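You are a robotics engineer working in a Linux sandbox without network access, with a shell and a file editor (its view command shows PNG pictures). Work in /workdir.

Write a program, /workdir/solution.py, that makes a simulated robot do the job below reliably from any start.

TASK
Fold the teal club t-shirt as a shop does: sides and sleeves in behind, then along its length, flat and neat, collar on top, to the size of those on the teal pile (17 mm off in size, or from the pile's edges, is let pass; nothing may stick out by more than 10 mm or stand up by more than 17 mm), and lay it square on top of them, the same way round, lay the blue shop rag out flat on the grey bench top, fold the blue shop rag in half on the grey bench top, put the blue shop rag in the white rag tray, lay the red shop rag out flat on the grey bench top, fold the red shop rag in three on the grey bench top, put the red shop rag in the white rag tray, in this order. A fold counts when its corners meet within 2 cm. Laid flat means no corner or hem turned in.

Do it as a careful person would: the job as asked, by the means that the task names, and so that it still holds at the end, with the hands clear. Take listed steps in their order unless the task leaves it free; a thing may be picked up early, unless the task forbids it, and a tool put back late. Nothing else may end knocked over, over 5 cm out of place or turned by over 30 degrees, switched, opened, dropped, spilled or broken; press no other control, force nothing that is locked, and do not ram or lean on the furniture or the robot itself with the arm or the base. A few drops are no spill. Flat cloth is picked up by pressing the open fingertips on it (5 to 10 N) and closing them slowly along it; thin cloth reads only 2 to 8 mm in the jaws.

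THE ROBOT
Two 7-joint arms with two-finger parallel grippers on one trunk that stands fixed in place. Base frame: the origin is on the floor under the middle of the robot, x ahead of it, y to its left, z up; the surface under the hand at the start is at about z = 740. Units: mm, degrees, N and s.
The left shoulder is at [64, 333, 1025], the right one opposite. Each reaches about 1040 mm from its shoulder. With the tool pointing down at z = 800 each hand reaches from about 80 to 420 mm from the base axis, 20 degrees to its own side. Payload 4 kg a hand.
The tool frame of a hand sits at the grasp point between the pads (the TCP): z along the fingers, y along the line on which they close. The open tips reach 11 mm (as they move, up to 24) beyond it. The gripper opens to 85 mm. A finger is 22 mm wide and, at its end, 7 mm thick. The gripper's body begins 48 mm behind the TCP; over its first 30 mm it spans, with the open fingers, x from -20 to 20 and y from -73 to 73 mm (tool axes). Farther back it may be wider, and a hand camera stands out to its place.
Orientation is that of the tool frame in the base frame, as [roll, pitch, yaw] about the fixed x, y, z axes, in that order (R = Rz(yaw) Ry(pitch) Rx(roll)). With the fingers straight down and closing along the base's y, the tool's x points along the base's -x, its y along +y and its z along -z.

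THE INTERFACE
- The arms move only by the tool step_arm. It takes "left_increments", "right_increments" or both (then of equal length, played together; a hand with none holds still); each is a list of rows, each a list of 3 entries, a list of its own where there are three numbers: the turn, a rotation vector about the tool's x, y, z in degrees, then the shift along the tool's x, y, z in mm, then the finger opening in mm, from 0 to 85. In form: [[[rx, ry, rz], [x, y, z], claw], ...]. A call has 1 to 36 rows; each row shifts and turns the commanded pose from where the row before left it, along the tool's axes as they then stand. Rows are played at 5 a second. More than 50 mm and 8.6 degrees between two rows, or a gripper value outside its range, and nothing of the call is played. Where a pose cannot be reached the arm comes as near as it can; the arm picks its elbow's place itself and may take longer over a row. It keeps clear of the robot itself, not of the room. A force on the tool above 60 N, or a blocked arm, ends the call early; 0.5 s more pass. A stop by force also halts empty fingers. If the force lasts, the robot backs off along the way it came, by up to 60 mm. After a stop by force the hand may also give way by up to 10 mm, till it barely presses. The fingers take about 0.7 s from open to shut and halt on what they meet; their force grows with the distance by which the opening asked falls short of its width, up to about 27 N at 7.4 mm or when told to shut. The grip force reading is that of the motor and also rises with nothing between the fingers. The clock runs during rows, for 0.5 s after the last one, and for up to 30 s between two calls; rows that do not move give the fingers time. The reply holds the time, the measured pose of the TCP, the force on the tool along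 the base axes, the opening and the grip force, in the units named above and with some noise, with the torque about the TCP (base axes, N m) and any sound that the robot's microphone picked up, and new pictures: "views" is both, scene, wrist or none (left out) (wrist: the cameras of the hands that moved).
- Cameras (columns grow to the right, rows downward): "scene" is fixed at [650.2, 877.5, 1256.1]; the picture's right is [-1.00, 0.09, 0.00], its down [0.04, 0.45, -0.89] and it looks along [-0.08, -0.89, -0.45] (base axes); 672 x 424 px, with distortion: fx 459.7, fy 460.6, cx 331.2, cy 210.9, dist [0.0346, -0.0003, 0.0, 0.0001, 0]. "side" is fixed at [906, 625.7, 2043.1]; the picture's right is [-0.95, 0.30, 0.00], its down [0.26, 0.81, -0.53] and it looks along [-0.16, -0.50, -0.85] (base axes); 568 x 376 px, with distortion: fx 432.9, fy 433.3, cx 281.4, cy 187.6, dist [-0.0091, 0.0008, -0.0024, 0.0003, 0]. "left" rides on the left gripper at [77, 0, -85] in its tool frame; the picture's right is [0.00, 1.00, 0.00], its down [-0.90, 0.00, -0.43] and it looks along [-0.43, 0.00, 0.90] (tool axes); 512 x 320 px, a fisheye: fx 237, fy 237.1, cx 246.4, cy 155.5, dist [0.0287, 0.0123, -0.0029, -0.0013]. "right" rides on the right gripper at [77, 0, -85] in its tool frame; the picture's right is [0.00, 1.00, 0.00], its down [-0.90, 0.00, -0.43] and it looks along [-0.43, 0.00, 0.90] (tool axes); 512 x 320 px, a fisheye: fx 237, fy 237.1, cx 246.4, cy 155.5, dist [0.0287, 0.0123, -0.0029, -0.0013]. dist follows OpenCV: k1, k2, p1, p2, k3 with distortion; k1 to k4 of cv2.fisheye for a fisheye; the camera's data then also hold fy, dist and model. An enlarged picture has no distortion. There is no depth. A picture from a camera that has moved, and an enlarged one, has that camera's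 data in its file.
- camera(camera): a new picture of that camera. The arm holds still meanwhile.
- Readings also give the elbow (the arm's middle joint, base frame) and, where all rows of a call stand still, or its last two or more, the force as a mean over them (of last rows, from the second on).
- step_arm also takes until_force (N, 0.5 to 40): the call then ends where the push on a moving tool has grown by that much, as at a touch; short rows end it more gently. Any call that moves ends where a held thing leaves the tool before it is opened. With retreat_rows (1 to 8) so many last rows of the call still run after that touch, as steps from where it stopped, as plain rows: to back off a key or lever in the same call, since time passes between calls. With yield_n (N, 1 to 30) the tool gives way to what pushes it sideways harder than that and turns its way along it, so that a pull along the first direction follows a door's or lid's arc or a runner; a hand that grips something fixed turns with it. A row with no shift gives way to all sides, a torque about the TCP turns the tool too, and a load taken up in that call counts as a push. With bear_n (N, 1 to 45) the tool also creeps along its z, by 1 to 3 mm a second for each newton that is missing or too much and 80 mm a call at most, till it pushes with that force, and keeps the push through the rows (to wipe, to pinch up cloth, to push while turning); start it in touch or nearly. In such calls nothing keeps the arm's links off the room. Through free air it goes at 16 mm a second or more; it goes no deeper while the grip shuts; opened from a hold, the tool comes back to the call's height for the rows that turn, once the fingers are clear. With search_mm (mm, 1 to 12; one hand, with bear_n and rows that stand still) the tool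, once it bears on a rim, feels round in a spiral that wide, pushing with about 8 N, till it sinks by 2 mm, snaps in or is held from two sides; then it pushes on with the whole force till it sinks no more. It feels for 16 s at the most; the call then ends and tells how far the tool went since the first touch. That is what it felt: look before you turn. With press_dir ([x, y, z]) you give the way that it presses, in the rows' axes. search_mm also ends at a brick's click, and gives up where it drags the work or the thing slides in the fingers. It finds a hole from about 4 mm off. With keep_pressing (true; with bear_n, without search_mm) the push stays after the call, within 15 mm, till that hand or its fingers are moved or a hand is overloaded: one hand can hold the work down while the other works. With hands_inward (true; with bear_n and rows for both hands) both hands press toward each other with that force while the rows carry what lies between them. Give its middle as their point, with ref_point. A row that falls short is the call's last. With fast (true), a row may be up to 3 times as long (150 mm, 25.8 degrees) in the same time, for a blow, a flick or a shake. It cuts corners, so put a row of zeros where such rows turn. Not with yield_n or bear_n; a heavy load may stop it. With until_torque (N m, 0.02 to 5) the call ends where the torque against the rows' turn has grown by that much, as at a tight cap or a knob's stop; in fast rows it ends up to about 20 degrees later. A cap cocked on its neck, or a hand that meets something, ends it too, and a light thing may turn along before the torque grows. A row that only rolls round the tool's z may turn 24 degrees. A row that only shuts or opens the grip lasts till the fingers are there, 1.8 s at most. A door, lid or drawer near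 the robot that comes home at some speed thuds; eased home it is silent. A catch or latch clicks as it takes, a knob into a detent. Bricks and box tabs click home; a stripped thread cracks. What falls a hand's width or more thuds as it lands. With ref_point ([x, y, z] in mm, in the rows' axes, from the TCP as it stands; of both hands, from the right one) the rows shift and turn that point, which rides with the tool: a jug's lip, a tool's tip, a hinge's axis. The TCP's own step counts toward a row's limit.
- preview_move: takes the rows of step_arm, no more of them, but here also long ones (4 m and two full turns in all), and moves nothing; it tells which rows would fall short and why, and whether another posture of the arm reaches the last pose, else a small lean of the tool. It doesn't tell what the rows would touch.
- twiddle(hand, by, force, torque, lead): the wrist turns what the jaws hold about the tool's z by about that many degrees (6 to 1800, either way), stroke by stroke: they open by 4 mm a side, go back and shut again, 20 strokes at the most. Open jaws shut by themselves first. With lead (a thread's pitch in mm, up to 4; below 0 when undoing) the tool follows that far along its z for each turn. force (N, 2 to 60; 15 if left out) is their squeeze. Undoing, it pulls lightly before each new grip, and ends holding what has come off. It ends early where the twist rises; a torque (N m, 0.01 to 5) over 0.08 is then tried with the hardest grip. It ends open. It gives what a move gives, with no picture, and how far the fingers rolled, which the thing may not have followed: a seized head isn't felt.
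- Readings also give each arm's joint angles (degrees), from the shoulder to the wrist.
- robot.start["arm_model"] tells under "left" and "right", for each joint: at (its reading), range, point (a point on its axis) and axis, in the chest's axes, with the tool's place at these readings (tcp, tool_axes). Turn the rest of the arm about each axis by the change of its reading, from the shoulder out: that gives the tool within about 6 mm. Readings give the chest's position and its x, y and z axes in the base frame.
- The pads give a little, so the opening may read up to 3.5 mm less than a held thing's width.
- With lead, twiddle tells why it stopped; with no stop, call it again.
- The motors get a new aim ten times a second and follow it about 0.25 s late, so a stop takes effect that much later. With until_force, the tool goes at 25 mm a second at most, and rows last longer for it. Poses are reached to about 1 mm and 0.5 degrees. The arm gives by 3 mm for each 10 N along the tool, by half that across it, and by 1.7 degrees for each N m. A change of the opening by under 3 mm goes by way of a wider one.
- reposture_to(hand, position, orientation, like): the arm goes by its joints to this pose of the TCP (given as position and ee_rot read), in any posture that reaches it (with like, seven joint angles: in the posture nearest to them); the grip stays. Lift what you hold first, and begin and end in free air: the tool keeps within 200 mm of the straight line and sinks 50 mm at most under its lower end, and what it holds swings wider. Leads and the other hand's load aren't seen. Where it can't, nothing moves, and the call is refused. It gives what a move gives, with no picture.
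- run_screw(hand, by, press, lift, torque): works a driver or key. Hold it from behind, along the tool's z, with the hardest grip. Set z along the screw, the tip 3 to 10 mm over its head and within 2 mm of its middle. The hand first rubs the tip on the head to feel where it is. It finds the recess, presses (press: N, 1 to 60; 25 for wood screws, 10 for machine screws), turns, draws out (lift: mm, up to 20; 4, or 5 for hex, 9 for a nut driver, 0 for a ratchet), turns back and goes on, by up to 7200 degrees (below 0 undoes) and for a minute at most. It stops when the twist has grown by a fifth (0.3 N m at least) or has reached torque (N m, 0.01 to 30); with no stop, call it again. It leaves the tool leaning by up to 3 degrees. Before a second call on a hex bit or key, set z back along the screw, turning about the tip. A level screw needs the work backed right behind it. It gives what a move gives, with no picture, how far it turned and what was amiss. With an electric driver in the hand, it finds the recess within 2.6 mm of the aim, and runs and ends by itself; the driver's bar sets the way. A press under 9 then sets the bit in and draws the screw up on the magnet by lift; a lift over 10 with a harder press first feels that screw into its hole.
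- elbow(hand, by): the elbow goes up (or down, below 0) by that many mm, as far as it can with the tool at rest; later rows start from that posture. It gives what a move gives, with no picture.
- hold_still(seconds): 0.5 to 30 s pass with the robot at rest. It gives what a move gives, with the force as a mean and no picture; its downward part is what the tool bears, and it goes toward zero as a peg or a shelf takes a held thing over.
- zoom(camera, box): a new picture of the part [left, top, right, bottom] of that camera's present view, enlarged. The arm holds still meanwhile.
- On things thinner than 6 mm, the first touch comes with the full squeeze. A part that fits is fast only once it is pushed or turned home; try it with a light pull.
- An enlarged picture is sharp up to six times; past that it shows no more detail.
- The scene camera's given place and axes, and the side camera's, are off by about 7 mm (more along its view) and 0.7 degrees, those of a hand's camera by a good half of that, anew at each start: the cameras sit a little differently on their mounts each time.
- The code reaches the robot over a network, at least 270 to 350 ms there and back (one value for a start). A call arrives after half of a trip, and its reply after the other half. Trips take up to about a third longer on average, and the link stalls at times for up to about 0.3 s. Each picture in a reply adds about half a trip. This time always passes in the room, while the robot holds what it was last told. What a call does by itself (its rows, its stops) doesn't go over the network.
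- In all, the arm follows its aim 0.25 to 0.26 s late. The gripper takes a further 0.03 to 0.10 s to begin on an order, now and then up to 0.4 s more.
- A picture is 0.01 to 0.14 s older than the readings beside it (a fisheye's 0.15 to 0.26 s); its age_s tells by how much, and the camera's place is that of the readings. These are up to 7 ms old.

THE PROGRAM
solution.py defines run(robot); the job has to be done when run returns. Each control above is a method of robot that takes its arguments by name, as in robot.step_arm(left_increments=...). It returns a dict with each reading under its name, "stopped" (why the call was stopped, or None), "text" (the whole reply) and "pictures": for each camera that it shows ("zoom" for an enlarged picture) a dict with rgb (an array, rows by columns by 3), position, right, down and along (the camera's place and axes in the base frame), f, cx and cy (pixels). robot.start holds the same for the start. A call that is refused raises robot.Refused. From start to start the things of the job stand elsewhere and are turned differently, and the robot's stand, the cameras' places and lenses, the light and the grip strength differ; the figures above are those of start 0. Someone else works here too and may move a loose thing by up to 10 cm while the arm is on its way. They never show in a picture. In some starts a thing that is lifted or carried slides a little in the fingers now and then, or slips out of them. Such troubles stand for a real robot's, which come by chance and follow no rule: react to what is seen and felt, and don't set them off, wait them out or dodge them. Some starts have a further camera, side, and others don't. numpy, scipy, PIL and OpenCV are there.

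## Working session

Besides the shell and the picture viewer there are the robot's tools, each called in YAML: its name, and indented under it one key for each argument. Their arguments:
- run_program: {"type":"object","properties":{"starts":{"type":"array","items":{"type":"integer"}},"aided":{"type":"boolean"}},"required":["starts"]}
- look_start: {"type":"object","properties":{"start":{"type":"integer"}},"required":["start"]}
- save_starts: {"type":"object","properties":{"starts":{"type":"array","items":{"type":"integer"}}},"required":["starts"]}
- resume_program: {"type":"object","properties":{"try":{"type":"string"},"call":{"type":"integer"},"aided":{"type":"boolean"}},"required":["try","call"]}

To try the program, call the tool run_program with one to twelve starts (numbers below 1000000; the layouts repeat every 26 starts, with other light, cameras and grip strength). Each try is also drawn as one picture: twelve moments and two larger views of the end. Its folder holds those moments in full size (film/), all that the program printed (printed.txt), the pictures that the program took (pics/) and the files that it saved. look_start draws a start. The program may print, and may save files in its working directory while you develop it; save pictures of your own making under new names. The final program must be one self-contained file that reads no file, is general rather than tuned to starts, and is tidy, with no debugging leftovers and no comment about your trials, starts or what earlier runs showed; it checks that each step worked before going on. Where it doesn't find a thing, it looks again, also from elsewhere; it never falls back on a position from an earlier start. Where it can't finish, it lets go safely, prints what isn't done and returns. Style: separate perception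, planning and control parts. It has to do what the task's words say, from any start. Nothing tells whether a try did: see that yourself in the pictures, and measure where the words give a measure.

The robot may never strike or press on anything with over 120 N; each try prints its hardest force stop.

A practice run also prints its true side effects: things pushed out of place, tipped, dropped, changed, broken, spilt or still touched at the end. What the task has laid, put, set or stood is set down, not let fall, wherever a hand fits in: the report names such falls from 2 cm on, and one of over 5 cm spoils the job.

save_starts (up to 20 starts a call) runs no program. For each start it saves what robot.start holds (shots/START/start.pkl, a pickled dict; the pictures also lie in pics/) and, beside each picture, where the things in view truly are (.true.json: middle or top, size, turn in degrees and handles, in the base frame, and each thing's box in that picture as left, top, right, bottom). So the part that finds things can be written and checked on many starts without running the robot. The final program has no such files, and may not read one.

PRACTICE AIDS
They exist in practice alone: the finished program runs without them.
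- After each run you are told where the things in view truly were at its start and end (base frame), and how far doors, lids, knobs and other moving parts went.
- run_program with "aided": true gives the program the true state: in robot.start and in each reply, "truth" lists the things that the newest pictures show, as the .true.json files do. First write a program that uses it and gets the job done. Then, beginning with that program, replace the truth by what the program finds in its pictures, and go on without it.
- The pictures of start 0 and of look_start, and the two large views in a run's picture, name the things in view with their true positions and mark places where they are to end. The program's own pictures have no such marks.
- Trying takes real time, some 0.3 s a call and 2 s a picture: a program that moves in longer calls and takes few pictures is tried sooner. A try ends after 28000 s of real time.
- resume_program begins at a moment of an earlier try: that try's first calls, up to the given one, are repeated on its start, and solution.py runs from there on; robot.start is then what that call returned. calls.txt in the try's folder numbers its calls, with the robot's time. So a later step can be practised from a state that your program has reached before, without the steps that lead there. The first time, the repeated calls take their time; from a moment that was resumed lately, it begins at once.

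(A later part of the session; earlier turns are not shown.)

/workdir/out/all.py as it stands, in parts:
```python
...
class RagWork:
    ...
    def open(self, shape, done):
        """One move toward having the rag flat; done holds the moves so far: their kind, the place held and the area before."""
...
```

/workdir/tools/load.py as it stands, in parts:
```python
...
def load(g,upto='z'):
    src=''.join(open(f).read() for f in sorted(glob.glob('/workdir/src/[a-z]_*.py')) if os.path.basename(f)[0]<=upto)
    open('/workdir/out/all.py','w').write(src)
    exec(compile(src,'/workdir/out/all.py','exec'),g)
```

```bash
cd /workdir; cat old/src018/k_job.py; cat exp/e9.py
```

```text
def farthest_tips(shape, place, count=4):
    """The outline's tips that lie farthest from a place, well apart from each other."""
    tips = []
    for point in shape.rim[np.argsort(-np.linalg.norm(shape.rim - place, axis=1))]:
        if len(tips) < count and all(length(point - tip) > 70 for tip in tips):
            tips.append(point)
    return tips


def two_ends(shape):
    first = farthest_tips(shape, shape.centre, 1)[0]
    second = farthest_tips(shape, first, 1)[0]
    return farthest_tips(shape, second, 1)[0], second


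def hem_pairs(shape, last_held):
    """Square corners, each with the end of a long straight side that leads away from it; the likeliest hems first."""
    pairs = []
    for corner, angle in shape.corners(112):
        ends = [shape.side_end(corner, sense) for sense in (1, -1)]
        spans = [length(end - corner) for end in ends]
        square = abs(abs(wrap(heading(ends[0] - corner) - heading(ends[1] - corner))) - 90)
        far = 0 if last_held is None else length(corner - last_held)
        for end, span in zip(ends, spans):
            if 135 < span < RAG_SIDE + 15 and square < 22:
                pairs.append((2 * square + abs(angle - 90) - 0.3 * min(span, 220) - 0.3 * min(*spans, 120) - 0.5 * far, corner, end))
    return [pair[1:] for pair in sorted(pairs, key=lambda pair: pair[0])]


def corner_grip(shape, lie, corner, outward, **options):
    way = lie.way(corner, outward)
    return Grip(shape.tip(lie.at(corner), way, 35), way, **options)


def edge_grip(shape, lie, point, outward, **options):
    way = lie.way(point, outward)
    return Grip(shape.edge(lie.at(point), way, 35), way, **options)


def is_free(shape, lie, point):
    """Whether a point of the pattern's outline shows where it should, clear of the other layer."""
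    return lie.clearance(point) > 12 and abs(shape.inside(lie.at(point))) < 28


def shoulder(across):
    half = np.array(SHIRT_HALF[3:6], float)
    return np.array([np.interp(abs(across), half[:, 1], half[:, 0]), across])


class Job(Worker):
    HOME = np.array([520.0, 20.0])

    def open_shirt(self, shape, last_held):
        """One move toward having the shirt flat, face down and with its collar to the robot."""
        flat, creased = shape.fit(SHIRT)
        lie = creased if creased.score > flat.score + 0.035 else flat
        hook('fit', shape, lie, flat, creased)
        shoulders = [shoulder(V['U']), shoulder(-V['U'])]
        hems = [np.array([431.0, 157.0]), np.array([431.0, -157.0])]
        if lie.score > 0.82:
            for pair, ahead in ((shoulders, -1), (hems, 1)):
                if all(is_free(shape, lie, p) for p in pair) and lie.over(pair[0]) == lie.over(pair[1]):
                    face_up = shape.printed == (lie.over(pair[0]) == lie.over((150, 0)))
                    lead = lie.way(pair[0], (ahead, 0)) * (-1 if face_up else 1)
                    if ahead < 0:
                        grips = [edge_grip(shape, lie, p, (-1, 0.45 * np.sign(p[1])), closings=V['closings']) for p in pair]
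                    else:
                        grips = [corner_grip(shape, lie, p, (1, np.sign(p[1])), closings=V['closings']) for p in pair]
                    footprint = (SHIRT * (1, 1.08) - (pair[0][0], 0)) * ahead
                    try:
                        return self.lay_out("teal", shape, grips, 2 * pair[0][1] - 10, footprint, self.HOME - (50, -20), lead,
                                            180 * (V['far'] != (ahead < 0))), None
                    except NoWay:
                        continue
        ends = two_ends(shape)
        span = length(ends[0] - ends[1])
        if span > 465 and last_held is not None:
            grips = [Grip(tip, shape.outward(tip), closings=(0, 45, -45, 90), opening=40, depth=32) for tip in ends]
            footprint = np.array([(0, 265), (0, -265), (-300, -150), (-300, 150)], float)
            return self.lay_out("teal", shape, grips, span - 10, footprint, self.HOME), None
        tips = farthest_tips(shape, shape.centre if last_held is None else last_held)
        return self.draw_out("teal", shape, tips, 520, self.HOME + (60, 0), (90, 270, 75, 105, 255, 285))

    def open_rag(self, cloth, shape, last_held):
        """One move toward having a rag flat."""
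        flat, creased = shape.fit(RAG)
        lie = creased if creased.score > flat.score + 0.03 else flat
        hook('fit', shape, lie, flat, creased)
        footprint = RAG - (RAG_SIDE / 2, 0)
        home = self.HOME - (50, 0)
        choices = []
        if lie.score > 0.88 and shape.area > 48000:
            pairs = [pair for pair in zip(RAG, np.roll(RAG, 1, 0)) if all(is_free(shape, lie, p) for p in pair)]
            pairs.sort(key=lambda pair: 0.4 * abs(wrap(heading(lie.at(pair[0]) - lie.at(pair[1])) - 90, 180))
                       + 5 * max(abs(shape.inside(lie.at(p))) for p in pair))
            choices += [[corner_grip(shape, lie, p, p, closings=V['closings']) for p in pair] for pair in pairs]
        if last_held is not None or shape.area > 45000:
            choices += [[Grip(place, shape.outward(place), closings=(0, 45, -45), opening=40, depth=32) for place in pair]
                        for pair in hem_pairs(shape, last_held)]
        for grips in choices[:3]:
            try:
                span = length(grips[0].edge - grips[1].edge) - 25
                return self.lay_out(cloth, shape, grips, span, footprint, home), None
            except NoWay:
                continue
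        tips = farthest_tips(shape, shape.centre if last_held is None else last_held)
        return self.draw_out(cloth, shape, tips, 385, self.HOME + (20, 0), (90, 270, 75, 105, 255, 285, 60, 120, 240, 300))

    def fold_rag(self, shape, box, share, floor):
        """Folds the edge that a box's axis points to back by a share of the box's length."""
        half, grips, goals = box.size / 2, [], []
        for across in (half[1] - V['corner'], V['corner'] - half[1]):
            edge = shape.edge(box.at(half[0], across), box.axis, 25)
            far = shape.edge(box.at(-half[0], across), -box.axis, 25)
            grips.append(Grip(edge, box.axis))
            goals.append(edge + share * (far - edge))
        self.fold(grips, goals, floor)

    def into_tray(self, shape, box, floor):
        tray, choices = self.eyes.tray(), []
        grips = [Grip(shape.edge(box.at(box.size[0] / 2, across), box.axis, 25), box.axis, **V['G'])
                 for across in (V['tw'], -V['tw'])]
        for way in (left_of(tray.axis), -left_of(tray.axis)):
            for flip in (False, True):
                choices.append((grips, box, Box(tray.centre - 5 * way, way, box.size), flip))
        choices.sort(key=lambda c: abs(wrap(heading(c[2].axis) - heading(box.axis) + 180 * c[3])) - 20 * c[2].axis[0] * V['away'])
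        return self.transfer(choices, floor)

    def fold_side(self, shape, lie, side, crease, outward):
        """Folds one side of the shirt, with its sleeve, in over the line through crease."""
        grips = [Grip(shape.edge(lie.spread((down, side * across)), outward, 50), outward, closings=(0, 25, -25))
                 for down, across in ((V['cuff'], 231), (415, 157))]
        goals = [grip.edge - 2 * ((grip.edge - crease) @ outward + V['bulge']) * outward for grip in grips]
        self.fold(grips, goals, BENCH + V['sfloor'])

    def fold_hem(self, shape, strip):
        """Folds the hem of the strip, whose axis points to the collar, up toward the collar."""
        top = strip.local(shape.rim)[:, 0].max()
        grips = [Grip(shape.edge(strip.at(-strip.size[0] / 2, across), -strip.axis, 30), -strip.axis, **V['H'])
                 for across in (V['hw'], -V['hw'])]
        crease = strip.at(top - V['L'], 0)
        goals = [grip.edge + 2 * ((crease - grip.edge) @ strip.axis - V['hbulge']) * strip.axis for grip in grips]
        self.fold(grips, goals, BENCH + V['hfloor'])

    def onto_pile(self, shape, packet):
        pile = self.eyes.pile()
        grips = [Grip(shape.edge(packet.at(packet.size[0] / 2, across), packet.axis, 25), packet.axis, **V['P'])
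                 for across in V['pw']]
        return self.transfer([(chosen, packet, Box(pile.centre, -pile.axis, packet.size), True)
                              for chosen in (grips, [Grip(packet.at(packet.size[0] / 2, 0), packet.axis, **V['P'])])], PILE_TOP + 2)

    def clear_pile(self):
        """Takes any rag that lies on the pile or against it out of the way."""
        for cloth in ("blue", "red"):
            for _ in range(3):
                shape = self.room.cloths.get(cloth)
                if shape and self.room.pile.distance(shape.rim).min() > 45:
                    break
                shape = self.eyes.look(cloth)
                tips = [tip for tip in farthest_tips(shape, self.room.pile.centre) if self.room.pile.distance(tip) > 45]
                expected, _ = self.draw_out(cloth, shape, tips, 330, np.array([800.0, self.room.left - 200]), range(0, 360, 30))
                self.eyes.look(cloth, expected)

def shirt(J):
    J.clear_pile();exp=held=None
    for i in range(8):
        shape=J.eyes.look('teal',exp)
        lie=shape.fit(SHIRT)[0]
        if lie.score>0.95 and not shape.printed and abs(wrap(lie.angle-180*V['far']))<50: hook('fit',shape,lie,lie,lie);break
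        try: exp,held=J.open_shirt(shape,held)
        except Trouble as e: log('TROUBLE',e);J.fingers.put_down();exp=held=None
    V['snap']=True
    out=lie.way((200,0),(0,1));J.fold_side(shape,lie,1,lie.at((200,V['W']/2)),out)
    shape=J.eyes.look('teal');old=lie;lie=shape.refit(SHIRT,[*old.origin,old.angle,heading(out),92]);hook('fit',shape,lie,old,lie)
    if lie.score<0.93 or abs(wrap(lie.angle-old.angle))>15: log('OLD');lie=old
    E=np.array([shape.edge(old.at((d,92)),out,30) for d in np.linspace(70,400,12)]);ax=unit(E[-4:].mean(0)-E[:4].mean(0));o2=-left_of(ax)*np.sign(left_of(ax)@out)
    log('CREASE',(E-old.origin)@out)
    J.fold_side(shape,lie,-1,E.mean(0)+o2*V['W'],o2)
    shape=J.eyes.look('teal');strip=shape.box(-ax);hook('box',strip)
    J.fold_hem(shape,strip)
    shape=J.eyes.look('teal',z=BENCH+10);packet=shape.box(-strip.axis);hook('box',packet);l=packet.local(shape.rim)[:,0]
    packet=Box(packet.at((packet.size[0]/2+l.min())/2,0),packet.axis,(packet.size[0]/2-l.min(),packet.size[1]))
    goal=J.onto_pile(shape,packet)
    shape=J.eyes.look('teal',goal.outline(),z=PILE_TOP+10,with_pile=True);hook('box',shape.box(J.room.pile.axis),J.room.pile.centre,heading(J.room.pile.axis))
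def rag(J,c):
    exp=held=None
    for i in range(8):
        shape=J.eyes.look(c,exp);lie=shape.fit(RAG)[0]
        gaps=[float(shape.inside(lie.at(p))) for p in RAG];log('GAPS',np.array(gaps))
        if lie.score>0.955 and min(gaps)>-14: hook('fit',shape,lie,lie,lie);break
        V['snap']=shape.area>55000
        try: exp,held=J.open_rag(c,shape,held)
        except Trouble as e: log('TROUBLE',e);J.fingers.put_down();exp=held=None
    else: return
    V['snap']=True
    if c=='red':
        box=shape.box((1,0));hook('box',box);J.fold_rag(shape,box,0.655,BENCH+1);shape=J.eyes.look(c)
    box=shape.box((-1,0));hook('box',box);J.fold_rag(shape,box,1,BENCH+2)
    shape=J.eyes.look(c);box=shape.box(box.axis);hook('box',box)
    goal=J.into_tray(shape,box,BENCH+4)
    shape=J.eyes.look(c,goal.outline(),z=BENCH+8);hook('box',shape.box(goal.axis))
def main(J,start):
    J.eyes.survey()
    SH={0:dict(far=True),1:dict(pw=(62,-62),P=dict(opening=50,depth=40),T=dict(wipe=35,wrel=30)),16:dict(tlean=40,P=dict(opening=50,depth=40),T=dict(wipe=35,wrel=30)),8:dict(far=True,H=dict(opening=44,depth=36),T=dict(wipe=0,wrel=40)),2:dict(far=True,flean=30,tlean=40,tlow=8),5:dict(w=30,depth=26,cuff=150,tlow=10)}
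    RG={3:dict(),19:dict(w=40,depth=32,wipe=35),7:dict(wipe=0,wrel=40),9:dict(w=30,depth=26),11:dict(w=30,depth=34),15:dict(lean=30,flean=30,tlean=30)}
    if start in SH: V.update(SH[start]);shirt(J)
    else:
        V.update(RG.get(start,{}));c='red' if start in(3,7,11) else 'blue'
        sh=J.eyes.look('teal')
        J.draw_out('teal',sh,farthest_tips(sh,sh.centre),420,np.array([880.,0.]),(90,270));J.eyes.look('teal',np.array([[700,-200],[900,200],[700,200.]]))
        V['T']=dict(wipe=min(V['wipe'],12));rag(J,c)
```

```bash
cd /workdir; cat tools/mock.py; cat tools/sum.sh tools/rows.py; ls runs; ls shots | head -30
```

```text
"""Kinematic mock with origami cloth: python3 tools/mock.py start (runs solution.py in out/mock_START)"""
import sys,os,pickle,inspect,time,numpy as np,cv2
from scipy.spatial.transform import Rotation as Ro
S=int(sys.argv[1]);src=open('/workdir/solution.py').read()
os.makedirs(f'/workdir/out/mock_{S}',exist_ok=True);os.chdir(f'/workdir/out/mock_{S}');os.system('rm -f *')
G={};exec(compile(src,'/workdir/solution.py','exec'),G);globals().update({k:v for k,v in G.items() if k not in('S','src','run','os','D')})
T=pickle.load(open('/workdir/out/layouts.pkl','rb'))[S];off=T['grey bench top_top']['top'][1]+10
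PILES={0:(369,433,-77),1:(505,532,-82),3:(452,399,-98),5:(407,396,-95),7:(379,468,-62),8:(465,477,-90),9:(390,484,-85),11:(406,486,-119),14:(421,488,-90),15:(498,536,-94),16:(464,480,-77),19:(406,483,-107)}
rng=np.random.default_rng(S);p=PILES.get(S,(rng.uniform(370,500),390+off+rng.uniform(0,45),rng.uniform(-119,-62)))
pile=Box(p[:2],direction(p[2]+90),(217,179));t=T['white rag tray'];tray=Box(t['centre'][:2],direction(t['yaw']),(330,200))
COL=dict(teal=(70,110,113),blue=(72,90,135),red=(180,78,75))
class Cloth:
    def __init__(s,c):
        P=SHIRT if c=='teal' else RAG;g=Grid.around(P,3,1.5);s.m=g.points(g.fill(P));s.c=c;s.z=742
        s.p=np.array(T[NAMES[c]]['centre'][:2])+rotated(s.m-s.m.mean(0),40+S*0)*0.42;s.up=np.ones(len(s.m),bool);s.lay=np.zeros(len(s.m))
        s.pink=(np.linalg.norm(s.m-(150,0),axis=1)<36)&(c=='teal')
C={c:Cloth(c) for c in COL};TG=Grid((0,-900),(1200,1000),2.)
noise=cv2.GaussianBlur(rng.normal(0,1,TG.shape).astype(np.float32),(0,0),2.5)*25
def layers():
    P=TG.places();im=np.dstack([120+noise]*3);im[(P[...,1]<-630+off)|(P[...,1]>610+off)|(P[...,0]>1020)]=(170,150,140);im[P[...,0]<200]=40
    out=[(740,im,None)];im2=np.zeros_like(im);m2=TG.fill(tray.outline());im2[m2]=(180,168,163);out.append((768,im2,m2))
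    im3=np.zeros_like(im);m3=TG.fill(pile.outline());im3[m3]=COL['teal'];im3[np.linalg.norm(P-pile.at(-43,0),axis=-1)<33]=(220,150,168);out.append((780,im3,m3))
    for c in C.values():
        im=np.zeros(TG.shape+(3,),np.float32);m=np.zeros(TG.shape,bool);o=np.argsort(c.lay,kind='stable');i=np.clip(np.round(TG.index(c.p[o])).astype(int),0,np.array(TG.shape)-1)
        im[i[:,0],i[:,1]]=np.where((c.pink&c.up)[o,None],(220,150,168),COL[c.c]);m[i[:,0],i[:,1]]=1
        h=ndimage.binary_closing(m,iterations=2)&~m;im[h]=COL[c.c];out.append((c.z,im,m|h))
    return out
class Robot:
    class Refused(Exception): pass
    def __init__(s):
        s.start=pickle.load(open(f'/workdir/shots/{S}/start.pkl','rb'));s.arm={h:Arm(s.start['arm_model'][h],np.array(s.start['chest position'])) for h in HANDS}
        s.q={h:np.array(s.start[h+'_joint angles'],float) for h in HANDS};s.w=dict.fromkeys(HANDS,85.);s.t=0;s.held={};s.tex=None
        s.pic=s.start['pictures']['left']
    def fk(s,h): return s.arm[h].forward(s.q[h])[:2]
    def tip(s,h): p,A=s.fk(h);return p+A[:,2]*24
    def reply(s,**k):
        r=dict(t=round(s.t,1),stopped=None,text='',pictures={})
        for h in HANDS:
            p,A=s.fk(h);r.update({h+'_position':p.round(1).tolist(),h+'_ee_rot':Ro.from_matrix(A).as_euler('xyz',True).tolist(),h+'_joint angles':s.q[h].tolist(),h+'_force':[0,0,0],h+'_width':3. if h in s.held else s.w[h],h+'_gripper_force':0})
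        r.update(k);return r
    def step_arm(s,left_increments=None,right_increments=None,bear_n=None,until_force=None,**k):
        R={h:r for h,r in zip(HANDS,(left_increments,right_increments)) if r};n=len(next(iter(R.values())));assert n<=36
        cmd={h:list(s.fk(h)) for h in R};s.t+=1.0+(2 if bear_n else 0)
        for i in range(n):
            s.t+=0.2
            for h in R:
                rv,sh,w=R[h][i];assert length(rv)<=8.6*(3 if k.get('fast') else 1) and length(sh)<=50*(3 if k.get('fast') else 1) and 0<=w<=85,(rv,sh,w)
                cmd[h][0]=cmd[h][0]+cmd[h][1]@sh;cmd[h][1]=cmd[h][1]@Ro.from_rotvec(rv,degrees=True).as_matrix()
                pose=s.arm[h].pose_of(cmd[h][0],Ro.from_matrix(cmd[h][1]).as_euler('xyz',True),s.q[h]);q=s.arm[h].solve(s.q[h],pose,20)
                if q is None: print('SHORT',h,pose);return s.reply()
                s.q[h]=q
                if w<1 and s.w[h]>=1 and bear_n:
                    tp=s.tip(h)[:2];c=min(C.values(),key=lambda c:np.linalg.norm(c.p-tp,axis=1).min());d=np.linalg.norm(c.p-tp,axis=1)
                    if d.min()<12: j=(d-0.01*c.lay).argmin();s.held[h]=dict(c=c,j=j,p0=tp,path=[])
                if h in s.held: s.held[h]['path'].append(s.tip(h))
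                s.w[h]=w
            if s.held and all(s.w[h]>5 for h in s.held): s.drop()
            if until_force and len(s.held)==2:
                a,b=s.held.values()
                if length(s.tip('left')-s.tip('right'))>length(a['c'].m[a['j']]-b['c'].m[b['j']])+8: return s.reply(stopped='force')
        return s.reply()
    def drop(s):
        F={f.function:f.frame.f_locals for f in inspect.stack()};H=list(s.held.values());c=H[0]['c'];q=np.array([h['path'][-1][:2] for h in H]);s.held={};s.tex=None
        name=F['move']['name'] if 'move' in F else '';L=F.get('move');gen=L and getattr(L['choices'],'gi_frame',None);Lc=gen.f_locals if gen else {}
        def over(pt,n):
            d=(c.p-pt)@n;k=d<0;c.p[k]-=2*d[k,None]*n;c.up[k]^=True;c.lay[k]=2*c.lay.max()+1-c.lay[k]
        if name.startswith('fold') and c.c!='teal':
            o=L['outward'];r=np.mean([g.spot for g in L['grips']],0)
            if c.c=='blue': over(r,-o);c.p+=q.mean(0)+20*o-r
            else: over(r,o);over(r+91*o,o)
        elif name.startswith('fold'):
            e=np.mean([g.edge for g in L['grips']],0);g=q.mean(0)+L['outward']*L['grips'][0].spare;over((e+g)/2,unit(g-e))
        elif name.startswith('put'):
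            pk=Lc.get('packet') or Lc['box'];fl=c.c=='teal';l=pk.local(c.p)*(1,-1 if fl else 1);c.p=L['result'].centre+rotated(l,heading(L['result'].axis));c.z=790 if c.c=='teal' else 770+len(c.c)*-0.1
            if fl: c.up^=True;c.lay=c.lay.max()-c.lay
        elif 'draw_out' in F:
            c.z=742;a=heading(L['outward']);v=c.m-c.m[H[0]['j']];r=np.linalg.norm(v,axis=1);ph=np.radians(wrap(np.degrees(np.arctan2(v[:,1],v[:,0]))-heading(v.mean(0))));ph=ph*0.4 if c.c=='teal' else np.arcsin(np.sin(ph/0.33*np.pi/2))*0.33/(np.pi/2)
            c.p=q[0]+rotated(np.c_[-r*np.cos(ph),-r*np.sin(ph)],a)
        elif 'lay_out' in F and len(H)==2:
            a=direction(F['lay_out']['bearing']);m0,m1=c.m[H[0]['j']],c.m[H[1]['j']];e=unit(m1-m0);E=unit(q[1]-q[0]);u=(c.m-(m0+m1)/2)@e;v=(c.m-m0)@left_of(e)
            small=min((v>0).mean(),(v<0).mean())<0.1;sg=np.sign(v.mean())*np.ones(len(v)) if small else np.where(v>0,1,-1)
            c.p=q.mean(0)+u[:,None]*E-(v*sg)[:,None]*a;c.up=(left_of(E)@(-a)*sg>0)^(len(sys.argv)>2);c.lay=(sg>0)*1.
        else: c.p=c.p+(q-np.array([h['p0'] for h in H])).mean(0)*0.3
    def reposture_to(s,hand,position,orientation,like): s.q[hand]=np.array(like);s.t+=3;return s.reply()
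    def shoot(s,h,pic):
        p,A=s.fk(h);ax=CAMERA_AXES@A.T;pic=dict(pic,position=p+A@CAMERA_ON_TOOL,right=ax[0],down=ax[1],along=ax[2]);H,W=pic['rgb'].shape[:2]
        x,y=np.meshgrid((np.arange(W)-pic['cx'])/pic['f'],(np.arange(H)-pic['cy'])/pic['f']);r=np.hypot(x,y)+1e-9
        if pic.get('model')=='fisheye': th=np.linspace(0,1.4,200);th=np.interp(r,th*np.polyval([*pic['dist'][::-1],1],th**2),th)
        else: th=np.arctan(r)
        ray=np.dstack([x/r*np.sin(th),y/r*np.sin(th),np.cos(th)])@ax;s.tex=s.tex or layers()
        for z,im,m in s.tex:
            i=TG.index(pic['position'][:2]+ray[...,:2]*((z-pic['position'][2])/np.minimum(ray[...,2:],-1e-3)))[...,::-1].astype(np.float32)
            if m is None: out=cv2.remap(im,i,None,1,borderMode=1)
            else: a=cv2.remap(m.astype(np.float32),i,None,1)[...,None];out=out*(1-a)+cv2.remap(im,i,None,1)
        pic['rgb']=out.clip(0,255).astype(np.uint8);return pic
    def camera(s,camera): s.t+=.5;return dict(text='',stopped=None,pictures={camera:s.shoot(camera,s.pic)})
    def zoom(s,camera,box):
        k=512/max(box[2]-box[0],box[3]-box[1])*0.8;s.t+=.5
        return dict(text='',stopped=None,pictures={'zoom':s.shoot(camera,dict(rgb=np.zeros((512,512,3)),f=237*k,cx=256-k*((box[0]+box[2])/2-246),cy=256-k*((box[1]+box[3])/2-155)))})
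t0=time.time();r=Robot();G['run'](r);print('start',S,'sim %.0f s, real %.0f s'%(r.t,time.time()-t0))
#!/bin/bash
r=$1;shift;for s in "$@"; do echo -n "$s: "; f=/workdir/runs/${r}_start$s/log.txt; [ $r = m ] && f=/workdir/out/mock_$s/log.txt; grep -v '^  #' $f | awk '/^VAR/{printf "\n   %s\n     ",substr($0,5)} /^LOOK/{printf "%d:%d ",$2,$7/1000;k=""} /^FLAT True/{printf "FLAT "} /^KIND/{k=$2; if($2=="hem"||$2=="part")k=k"-"$3} /^PLAN/{printf "%s ",k?k:$2} /^AGAIN/{printf "+ "} /^TROUBLE/{printf "![%s] ",substr($0,9,46)} /^Traceback/{printf "CRASH "}'; echo; done
import sys,pickle,cv2,glob,numpy as np
# rows.py run scale first[:last] starts...
run,sc=sys.argv[1],float(sys.argv[2]);a,*b=sys.argv[3].split(':');R=[]
for s in sys.argv[4:]:
    ims=[]
    for f in sorted(glob.glob(f'runs/{run}_start{s}/s*.pkl'))[slice(int(a)-(int(a)>0),int(b[0]) if b else None)]:
        d=pickle.load(open(f,'rb'));im=cv2.imdecode(d['colours'],1)
        im=cv2.resize(im[55:-55,55:-55],None,fx=sc,fy=sc,interpolation=cv2.INTER_AREA if sc<1 else cv2.INTER_CUBIC);im=np.clip(im*1.25,0,255).astype(np.uint8)
        t=d['truth'];cv2.putText(im,s+':'+f.split('/s')[-1][:-4]+(' h%d'%(t['top_z']-740) if t else ''),(2,12),0,0.45,(0,255,255),1);ims.append(im)
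    if ims: H=max(i.shape[0] for i in ims);R.append(np.hstack([np.pad(i,((0,H-i.shape[0]),(0,2),(0,0))) for i in ims]))
W=max(r.shape[1] for r in R)
cv2.imwrite('out/c.png',np.vstack([np.pad(r,((0,2),(0,W-r.shape[1]),(0,0))) for r in R]))
003_start0
004_start0
005_start0
005_start2
005_start4
006_start0
006_start10
006_start2
006_start4
006_start5
006_start6
006_start7
006_start9
007_start0
007_start2
007_start5
007_start7
008_start0
008_start1
008_start11
008_start14
008_start15
008_start16
008_start19
008_start3
008_start5
008_start7
008_start8
008_start9
009_start0
009_start1
009_start11
009_start14
009_start15
009_start16
009_start19
009_start3
009_start5
009_start7
009_start8
009_start9
010_start1
010_start16
010_start2
010_start9
011_start0
011_start1
011_start11
011_start15
011_start16
011_start19
011_start2
011_start3
011_start5
011_start7
011_start8
011_start9
012_start15
013_start19
014_start15
015_start15
016_start15
017_start15
018_start15
019_start0
019_start1
019_start11
019_start14
019_start15
019_start19
019_start2
019_start3
019_start5
019_start7
019_start8
019_start9
020_start0
020_start1
020_start11
020_start14
020_start15
020_start19
020_start2
020_start3
020_start5
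020_start7
020_start8
020_start9
021_start0
021_start1
021_start11
021_start14
021_start15
021_start19
021_start2
021_start3
021_start5
021_start7
021_start8
021_start9
0
1
10
11
12
13
14
15
16
17
18
19
2
20
21
22
23
24
25
3
4
5
6
7
8
9
```

View /workdir/start0/pics/000_side.png

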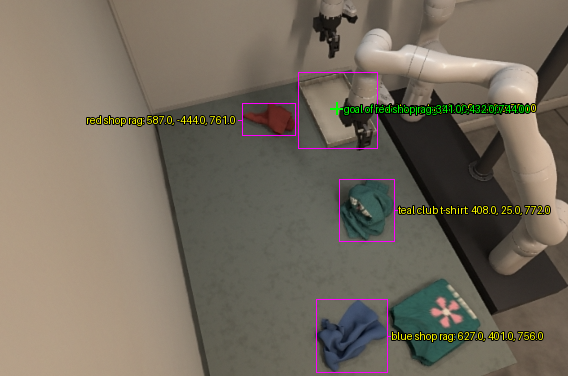

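```bash
cd /workdir; ls runs/011_start1 | head -60; grep -v '^  #' runs/011_start1/log.txt | cut -c1-260; python3 tools/grid.py 011 0.4 'o*.jpg' 1; cat tools/grid.py
```

```text
calls.txt
film
film.png
log.txt
o01.jpg
o02.jpg
o03.jpg
o04.jpg
o05.jpg
o06.jpg
o07.jpg
o08.jpg
o09.jpg
o10.jpg
pics
printed.txt
s01.pkl
s02.pkl
s03.pkl
s04.pkl
s05.pkl
s06.pkl
s07.pkl
s08.pkl
s09.pkl
s10.pkl
solution.py
w01.jpg
w02.jpg
w03.jpg
w04.jpg
w05.jpg
w06.jpg
w07.jpg
w08.jpg
w09.jpg
w10.jpg
w11.jpg
w12.jpg
LOOK 1 blue t 29.1 area 26637 views 2 [[694.0, 435.0, 766.0], [668.0, 539.0, 741.0], [542.0, 518.0, 782.0], [592.0, 403.0, 742.0]] None open 0.32 top 824.0
PLAN draw_out #14 l [707. 457.] [247.  -0.  -0.] -> [800. 680.] [247.  19.   9.]
LOOK 2 blue t 57.4 area 27645 views 2 [[747.0, 688.0, 756.0], [840.0, 639.0, 741.0], [808.0, 477.0, 741.0], [748.0, 514.0, 742.0]] None open 0.37 top 789.0
LOOK 3 teal t 62.6 area 30424 views 2 [[420.0, 201.0, 741.0], [429.0, 129.0, 741.0], [327.0, 72.0, 741.0], [502.0, 178.0, 741.0]] [403.0, 38.0, 745.0] open 0.2 top 851.0
FIT flat 0.428 creased 0.599 False
PLAN draw_out #24 r [521. 194.] [121.  -0.   0.] -> [580. 280.] [121.  12.  14.]
LOOK 4 teal t 93.7 area 61843 views 2 [[666.0, 86.0, 742.0], [508.0, -148.0, 742.0], [641.0, -155.0, 757.0], [587.0, 295.0, 742.0]] [576.0, 55.0, 759.0] open 0.42 top 785.0
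FIT flat 0.497 creased 0.724 True
PLAN lay_out #32 l [563. 316.] [188.  -0.  -0.] -> [680. 301.] [179.   0.   0.] r [ 636. -170.] [188.  -0.  -0.] -> [ 680. -181.] [180.   0.   0.]
SPAN 481.2373474180892 472.14155737670205
LOOK 5 teal t 129.2 area 116192 views 3 [[413.0, 230.0, 752.0], [390.0, -73.0, 752.0], [715.0, -174.0, 749.0], [715.0, 296.0, 741.0]] [650.0, 62.0, 746.0] open 0.77 top 767.0
FIT flat 0.809 creased 0.967 True
PLAN lay_out #43 l [408. 232.] [225.  -0.  -0.] -> [736.  92.] [200.   3.  -1.] r [379. -76.] [315.   0.  -0.] -> [ 584. -172.] [290.   0.   0.]
SPAN 304.0 294.6054600739355
LOOK 6 teal t 170.6 area 143642 views 4 [[761.0, 85.0, 748.0], [610.0, -196.0, 748.0], [282.0, -95.0, 744.0], [493.0, 272.0, 741.0]] [313.0, 149.0, 742.0] open 0.96 top 765.0
FIT flat 0.962 creased 0.962 False
PLAN fold #56 l [530. 274.] [151.  -0.   0.] -> [424.  84.] [151.   0.   0.] r [749.  93.] [176.  30.  -2.] -> [692.  -7.] [176.   3.   1.]
LOOK 7 teal t 201.1 area 101451 views 3 [[686.0, -21.0, 769.0], [600.0, -208.0, 748.0], [289.0, -100.0, 743.0], [387.0, 94.0, 756.0]] [309.0, 136.0, 742.0] open 0.68 top 772.0
FIT flat 0.962 creased 0.938 False
CREASE [72.  71.  68.  67.  66.  64.  60.4 57.4 55.7 53.8 49.2 41.8]
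PLAN fold #68 l [ 315. -111.] [146.  -0.   0.] -> [432.  62.] [146.   0.   0.] r [ 587. -198.] [146.  -0.   0.] -> [ 614. -158.] [146.   0.   0.]
LOOK 8 teal t 230.8 area 76635 views 2 [[693.0, -18.0, 771.0], [626.0, -158.0, 749.0], [425.0, 87.0, 781.0], [402.0, 112.0, 755.0]] [324.0, 150.0, 742.0] open 0.52 top 781.0
BOX [502.3  31.1] 145.1 [427.8 183.6]
PLAN fold #78 r [ 639. -152.] [235.  -0.  -0.] -> [319.  71.] [235.   0.   0.] l [715. -29.] [265.  -1. -15.] -> [408. 184.] [265.   0. -25.]
LOOK 9 teal t 263.3 area 41212 views 2 [[405.0, 174.0, 750.0], [281.0, 97.0, 757.0], [410.0, 102.0, 776.0], [395.0, 117.0, 753.0]] [318.0, 155.0, 743.0] open 0.29 top 786.0
BOX [407.   92.5] -37.9 [217.1 193.4]
PLAN transfer #91 l [530.  75.] [232.  -0.  -0.] -> [428. 585.] [277.   0.   0.] r [448. -18.] [232.  18.  24.] -> [437. 461.] [277.   4.  33.]
LOOK 10 teal t 304.1 area 45202 views 2 [[542.0, 573.0, 790.0], [551.0, 471.0, 788.0], [509.0, 539.0, 786.0], [534.0, 536.0, 793.0]] [614.0, 529.0, 783.0] open 0.3 top 818.0
BOX [492.1 533.1] 4.3 [237.3 192.7] [504.8 532.5] 7.352379798889161
import sys,glob,cv2,numpy as np
# grid.py run scale pattern starts...
run,sc,pat=sys.argv[1],float(sys.argv[2]),sys.argv[3]
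rows=[]
for s in sys.argv[4:]:
    ims=[]
    for f in sorted(glob.glob(f'runs/{run}_start{s}/{pat}')):
        im=cv2.resize(cv2.imread(f),None,fx=sc,fy=sc,interpolation=cv2.INTER_AREA);cv2.putText(im,s+':'+f.split('/')[-1][:-4],(4,14),0,0.5,(0,255,255),1);ims.append(im)
    if ims:
        H=max(i.shape[0] for i in ims)
        rows.append(np.hstack([np.pad(i,((0,H-i.shape[0]),(0,2),(0,0))) for i in ims]))
W=max(r.shape[1] for r in rows)
cv2.imwrite('out/m.png',np.vstack([np.pad(r,((0,2),(0,W-r.shape[1]),(0,0))) for r in rows]))
```

View /workdir/out/m.png

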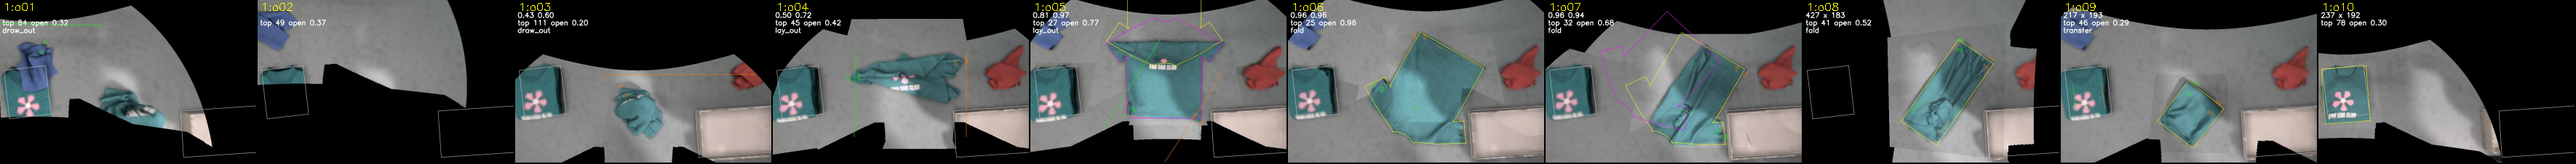

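```bash
cd /workdir; python3 tools/rows.py 011 0.75 6 1; cat runs/011_start1/printed.txt | tail -30 | cut -c1-400; ls runs/011_start1/film
```

```text
00_0s.png
01_16s.png
02_35s.png
03_57s.png
04_83s.png
05_101s.png
06_122s.png
07_148s.png
08_179s.png
09_221s.png
10_269s.png
11_305s.png
```

View /workdir/out/c.png

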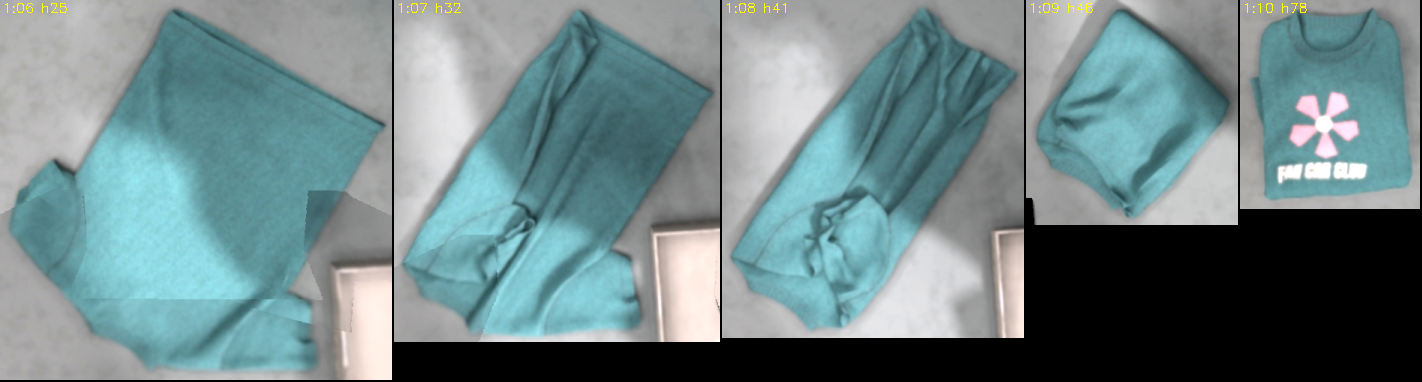

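View /workdir/runs/011_start1/film.png

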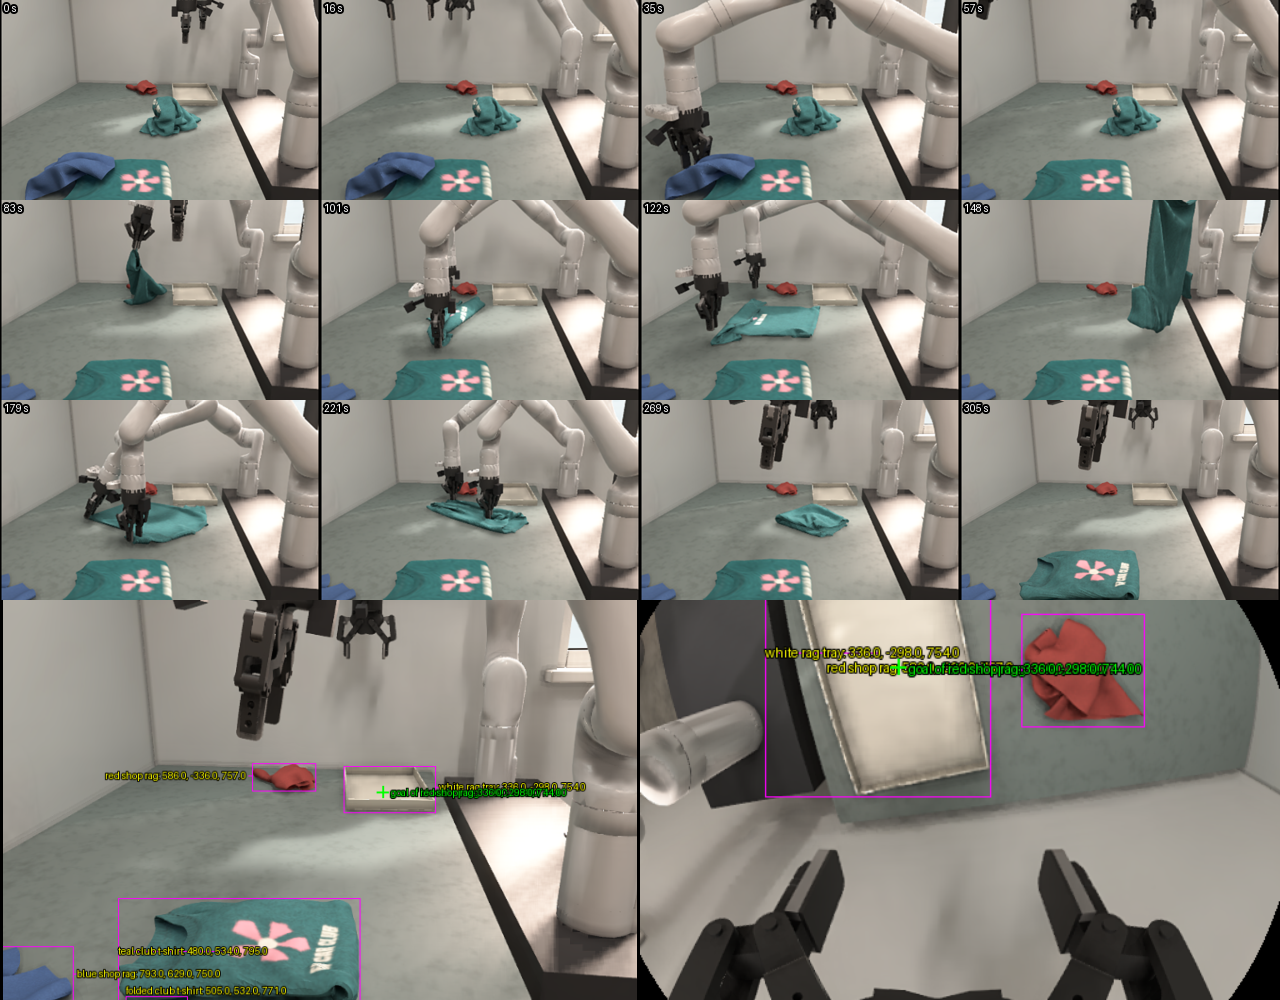

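```bash
cd /workdir; python3 tools/rows.py 011 0.6 -5 0 16 2 5 8; for s in 0 16 2 5 8; do grep -E 'CREASE|BOX|TROUB' runs/011_start$s/log.txt | cut -c1-120; done; python3 - <<'E'
import pickle
L=pickle.load(open('/workdir/out/layouts.pkl','rb'))
for s in range(26):
    T=L[s];t=T['white rag tray'];print(s,T['grey bench top_top']['top'][1]+10,[int(v) for v in t['centre'][:2]],int(t['yaw']),end=' | ')
E
```

```text
CREASE [72. 73. 72. 72. 75. 76. 76. 76. 77. 75. 73. 71.]
BOX [528.3  27.4] 3.0 [424.8 176.9]
BOX [639.2  37.8] -177.1 [211.4 181.9]
BOX [364.5 429. ] 14.1 [226.  178.2] [370.3 434.1] 12.380756378173828
CREASE [72.  69.  69.  67.  68.  67.  67.  66.  64.  61.5 57.4 53.7]
CREASE [72.  68.  63.2 62.7 63.  65.  66.  66.  68.  70.  68.  67. ]
BOX [516.7  56.7] 1.0 [422.9 186.7]
BOX [617.4  56.2] -176.1 [209.  193.4]
BOX [377.8 494.3] -6.4 [204.5 195.5] [373.  483.6] -11.749977111816406
CREASE [67.  62.7 61.8 61.9 62.7 63.  64.  65.  65.  65.  64.  62.3]
BOX [460.5  22.2] -165.8 [425.9 177.9]
BOX [347.   -6.8] 16.1 [209.2 177.1]
BOX [409.5 386. ] -4.6 [231.8 197.3] [411.3 395.6] -4.647964477539063
CREASE [70. 71. 72. 71. 72. 74. 75. 77. 78. 78. 74. 76.]
BOX [510.8 133.6] -18.1 [421.1 174.5]
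BOX [615.8 105.8] 161.8 [209.  180.3]
BOX [479.4 480.6] 4.5 [209.7 182. ] [466.6 476.3] -0.45471954345703125
0 0.0 [341, -432] -89 | 1 100.0 [335, -296] -86 | 2 100.0 [324, -340] -93 | 3 0.0 [334, -434] -95 | 4 100.0 [316, -294] -92 | 5 0.0 [321, -431] -89 | 6 100.0 [337, -314] -95 | 7 50.0 [320, -361] -90 | 8 100.0 [328, -214] 87 | 9 100.0 [327, -319] -90 | 10 100.0 [331, -306] -84 | 11 100.0 [333, -304] -87 | 12 0.0 [340, -391] -94 | 13 50.0 [335, -355] 86 | 14 100.0 [413, -166] 15 | 15 100.0 [343, -280] -90 | 16 100.0 [334, -330] -84 | 17 100.0 [313, -314] -93 | 18 100.0 [341, -325] -89 | 19 100.0 [340, -200] -91 | 20 0.0 [334, -432] -85 | 21 100.0 [334, -313] -88 | 22 50.0 [314, -374] -91 | 23 100.0 [322, -311] -87 | 24 100.0 [331, -308] -84 | 25 100.0 [331, -310] -81 | 
```

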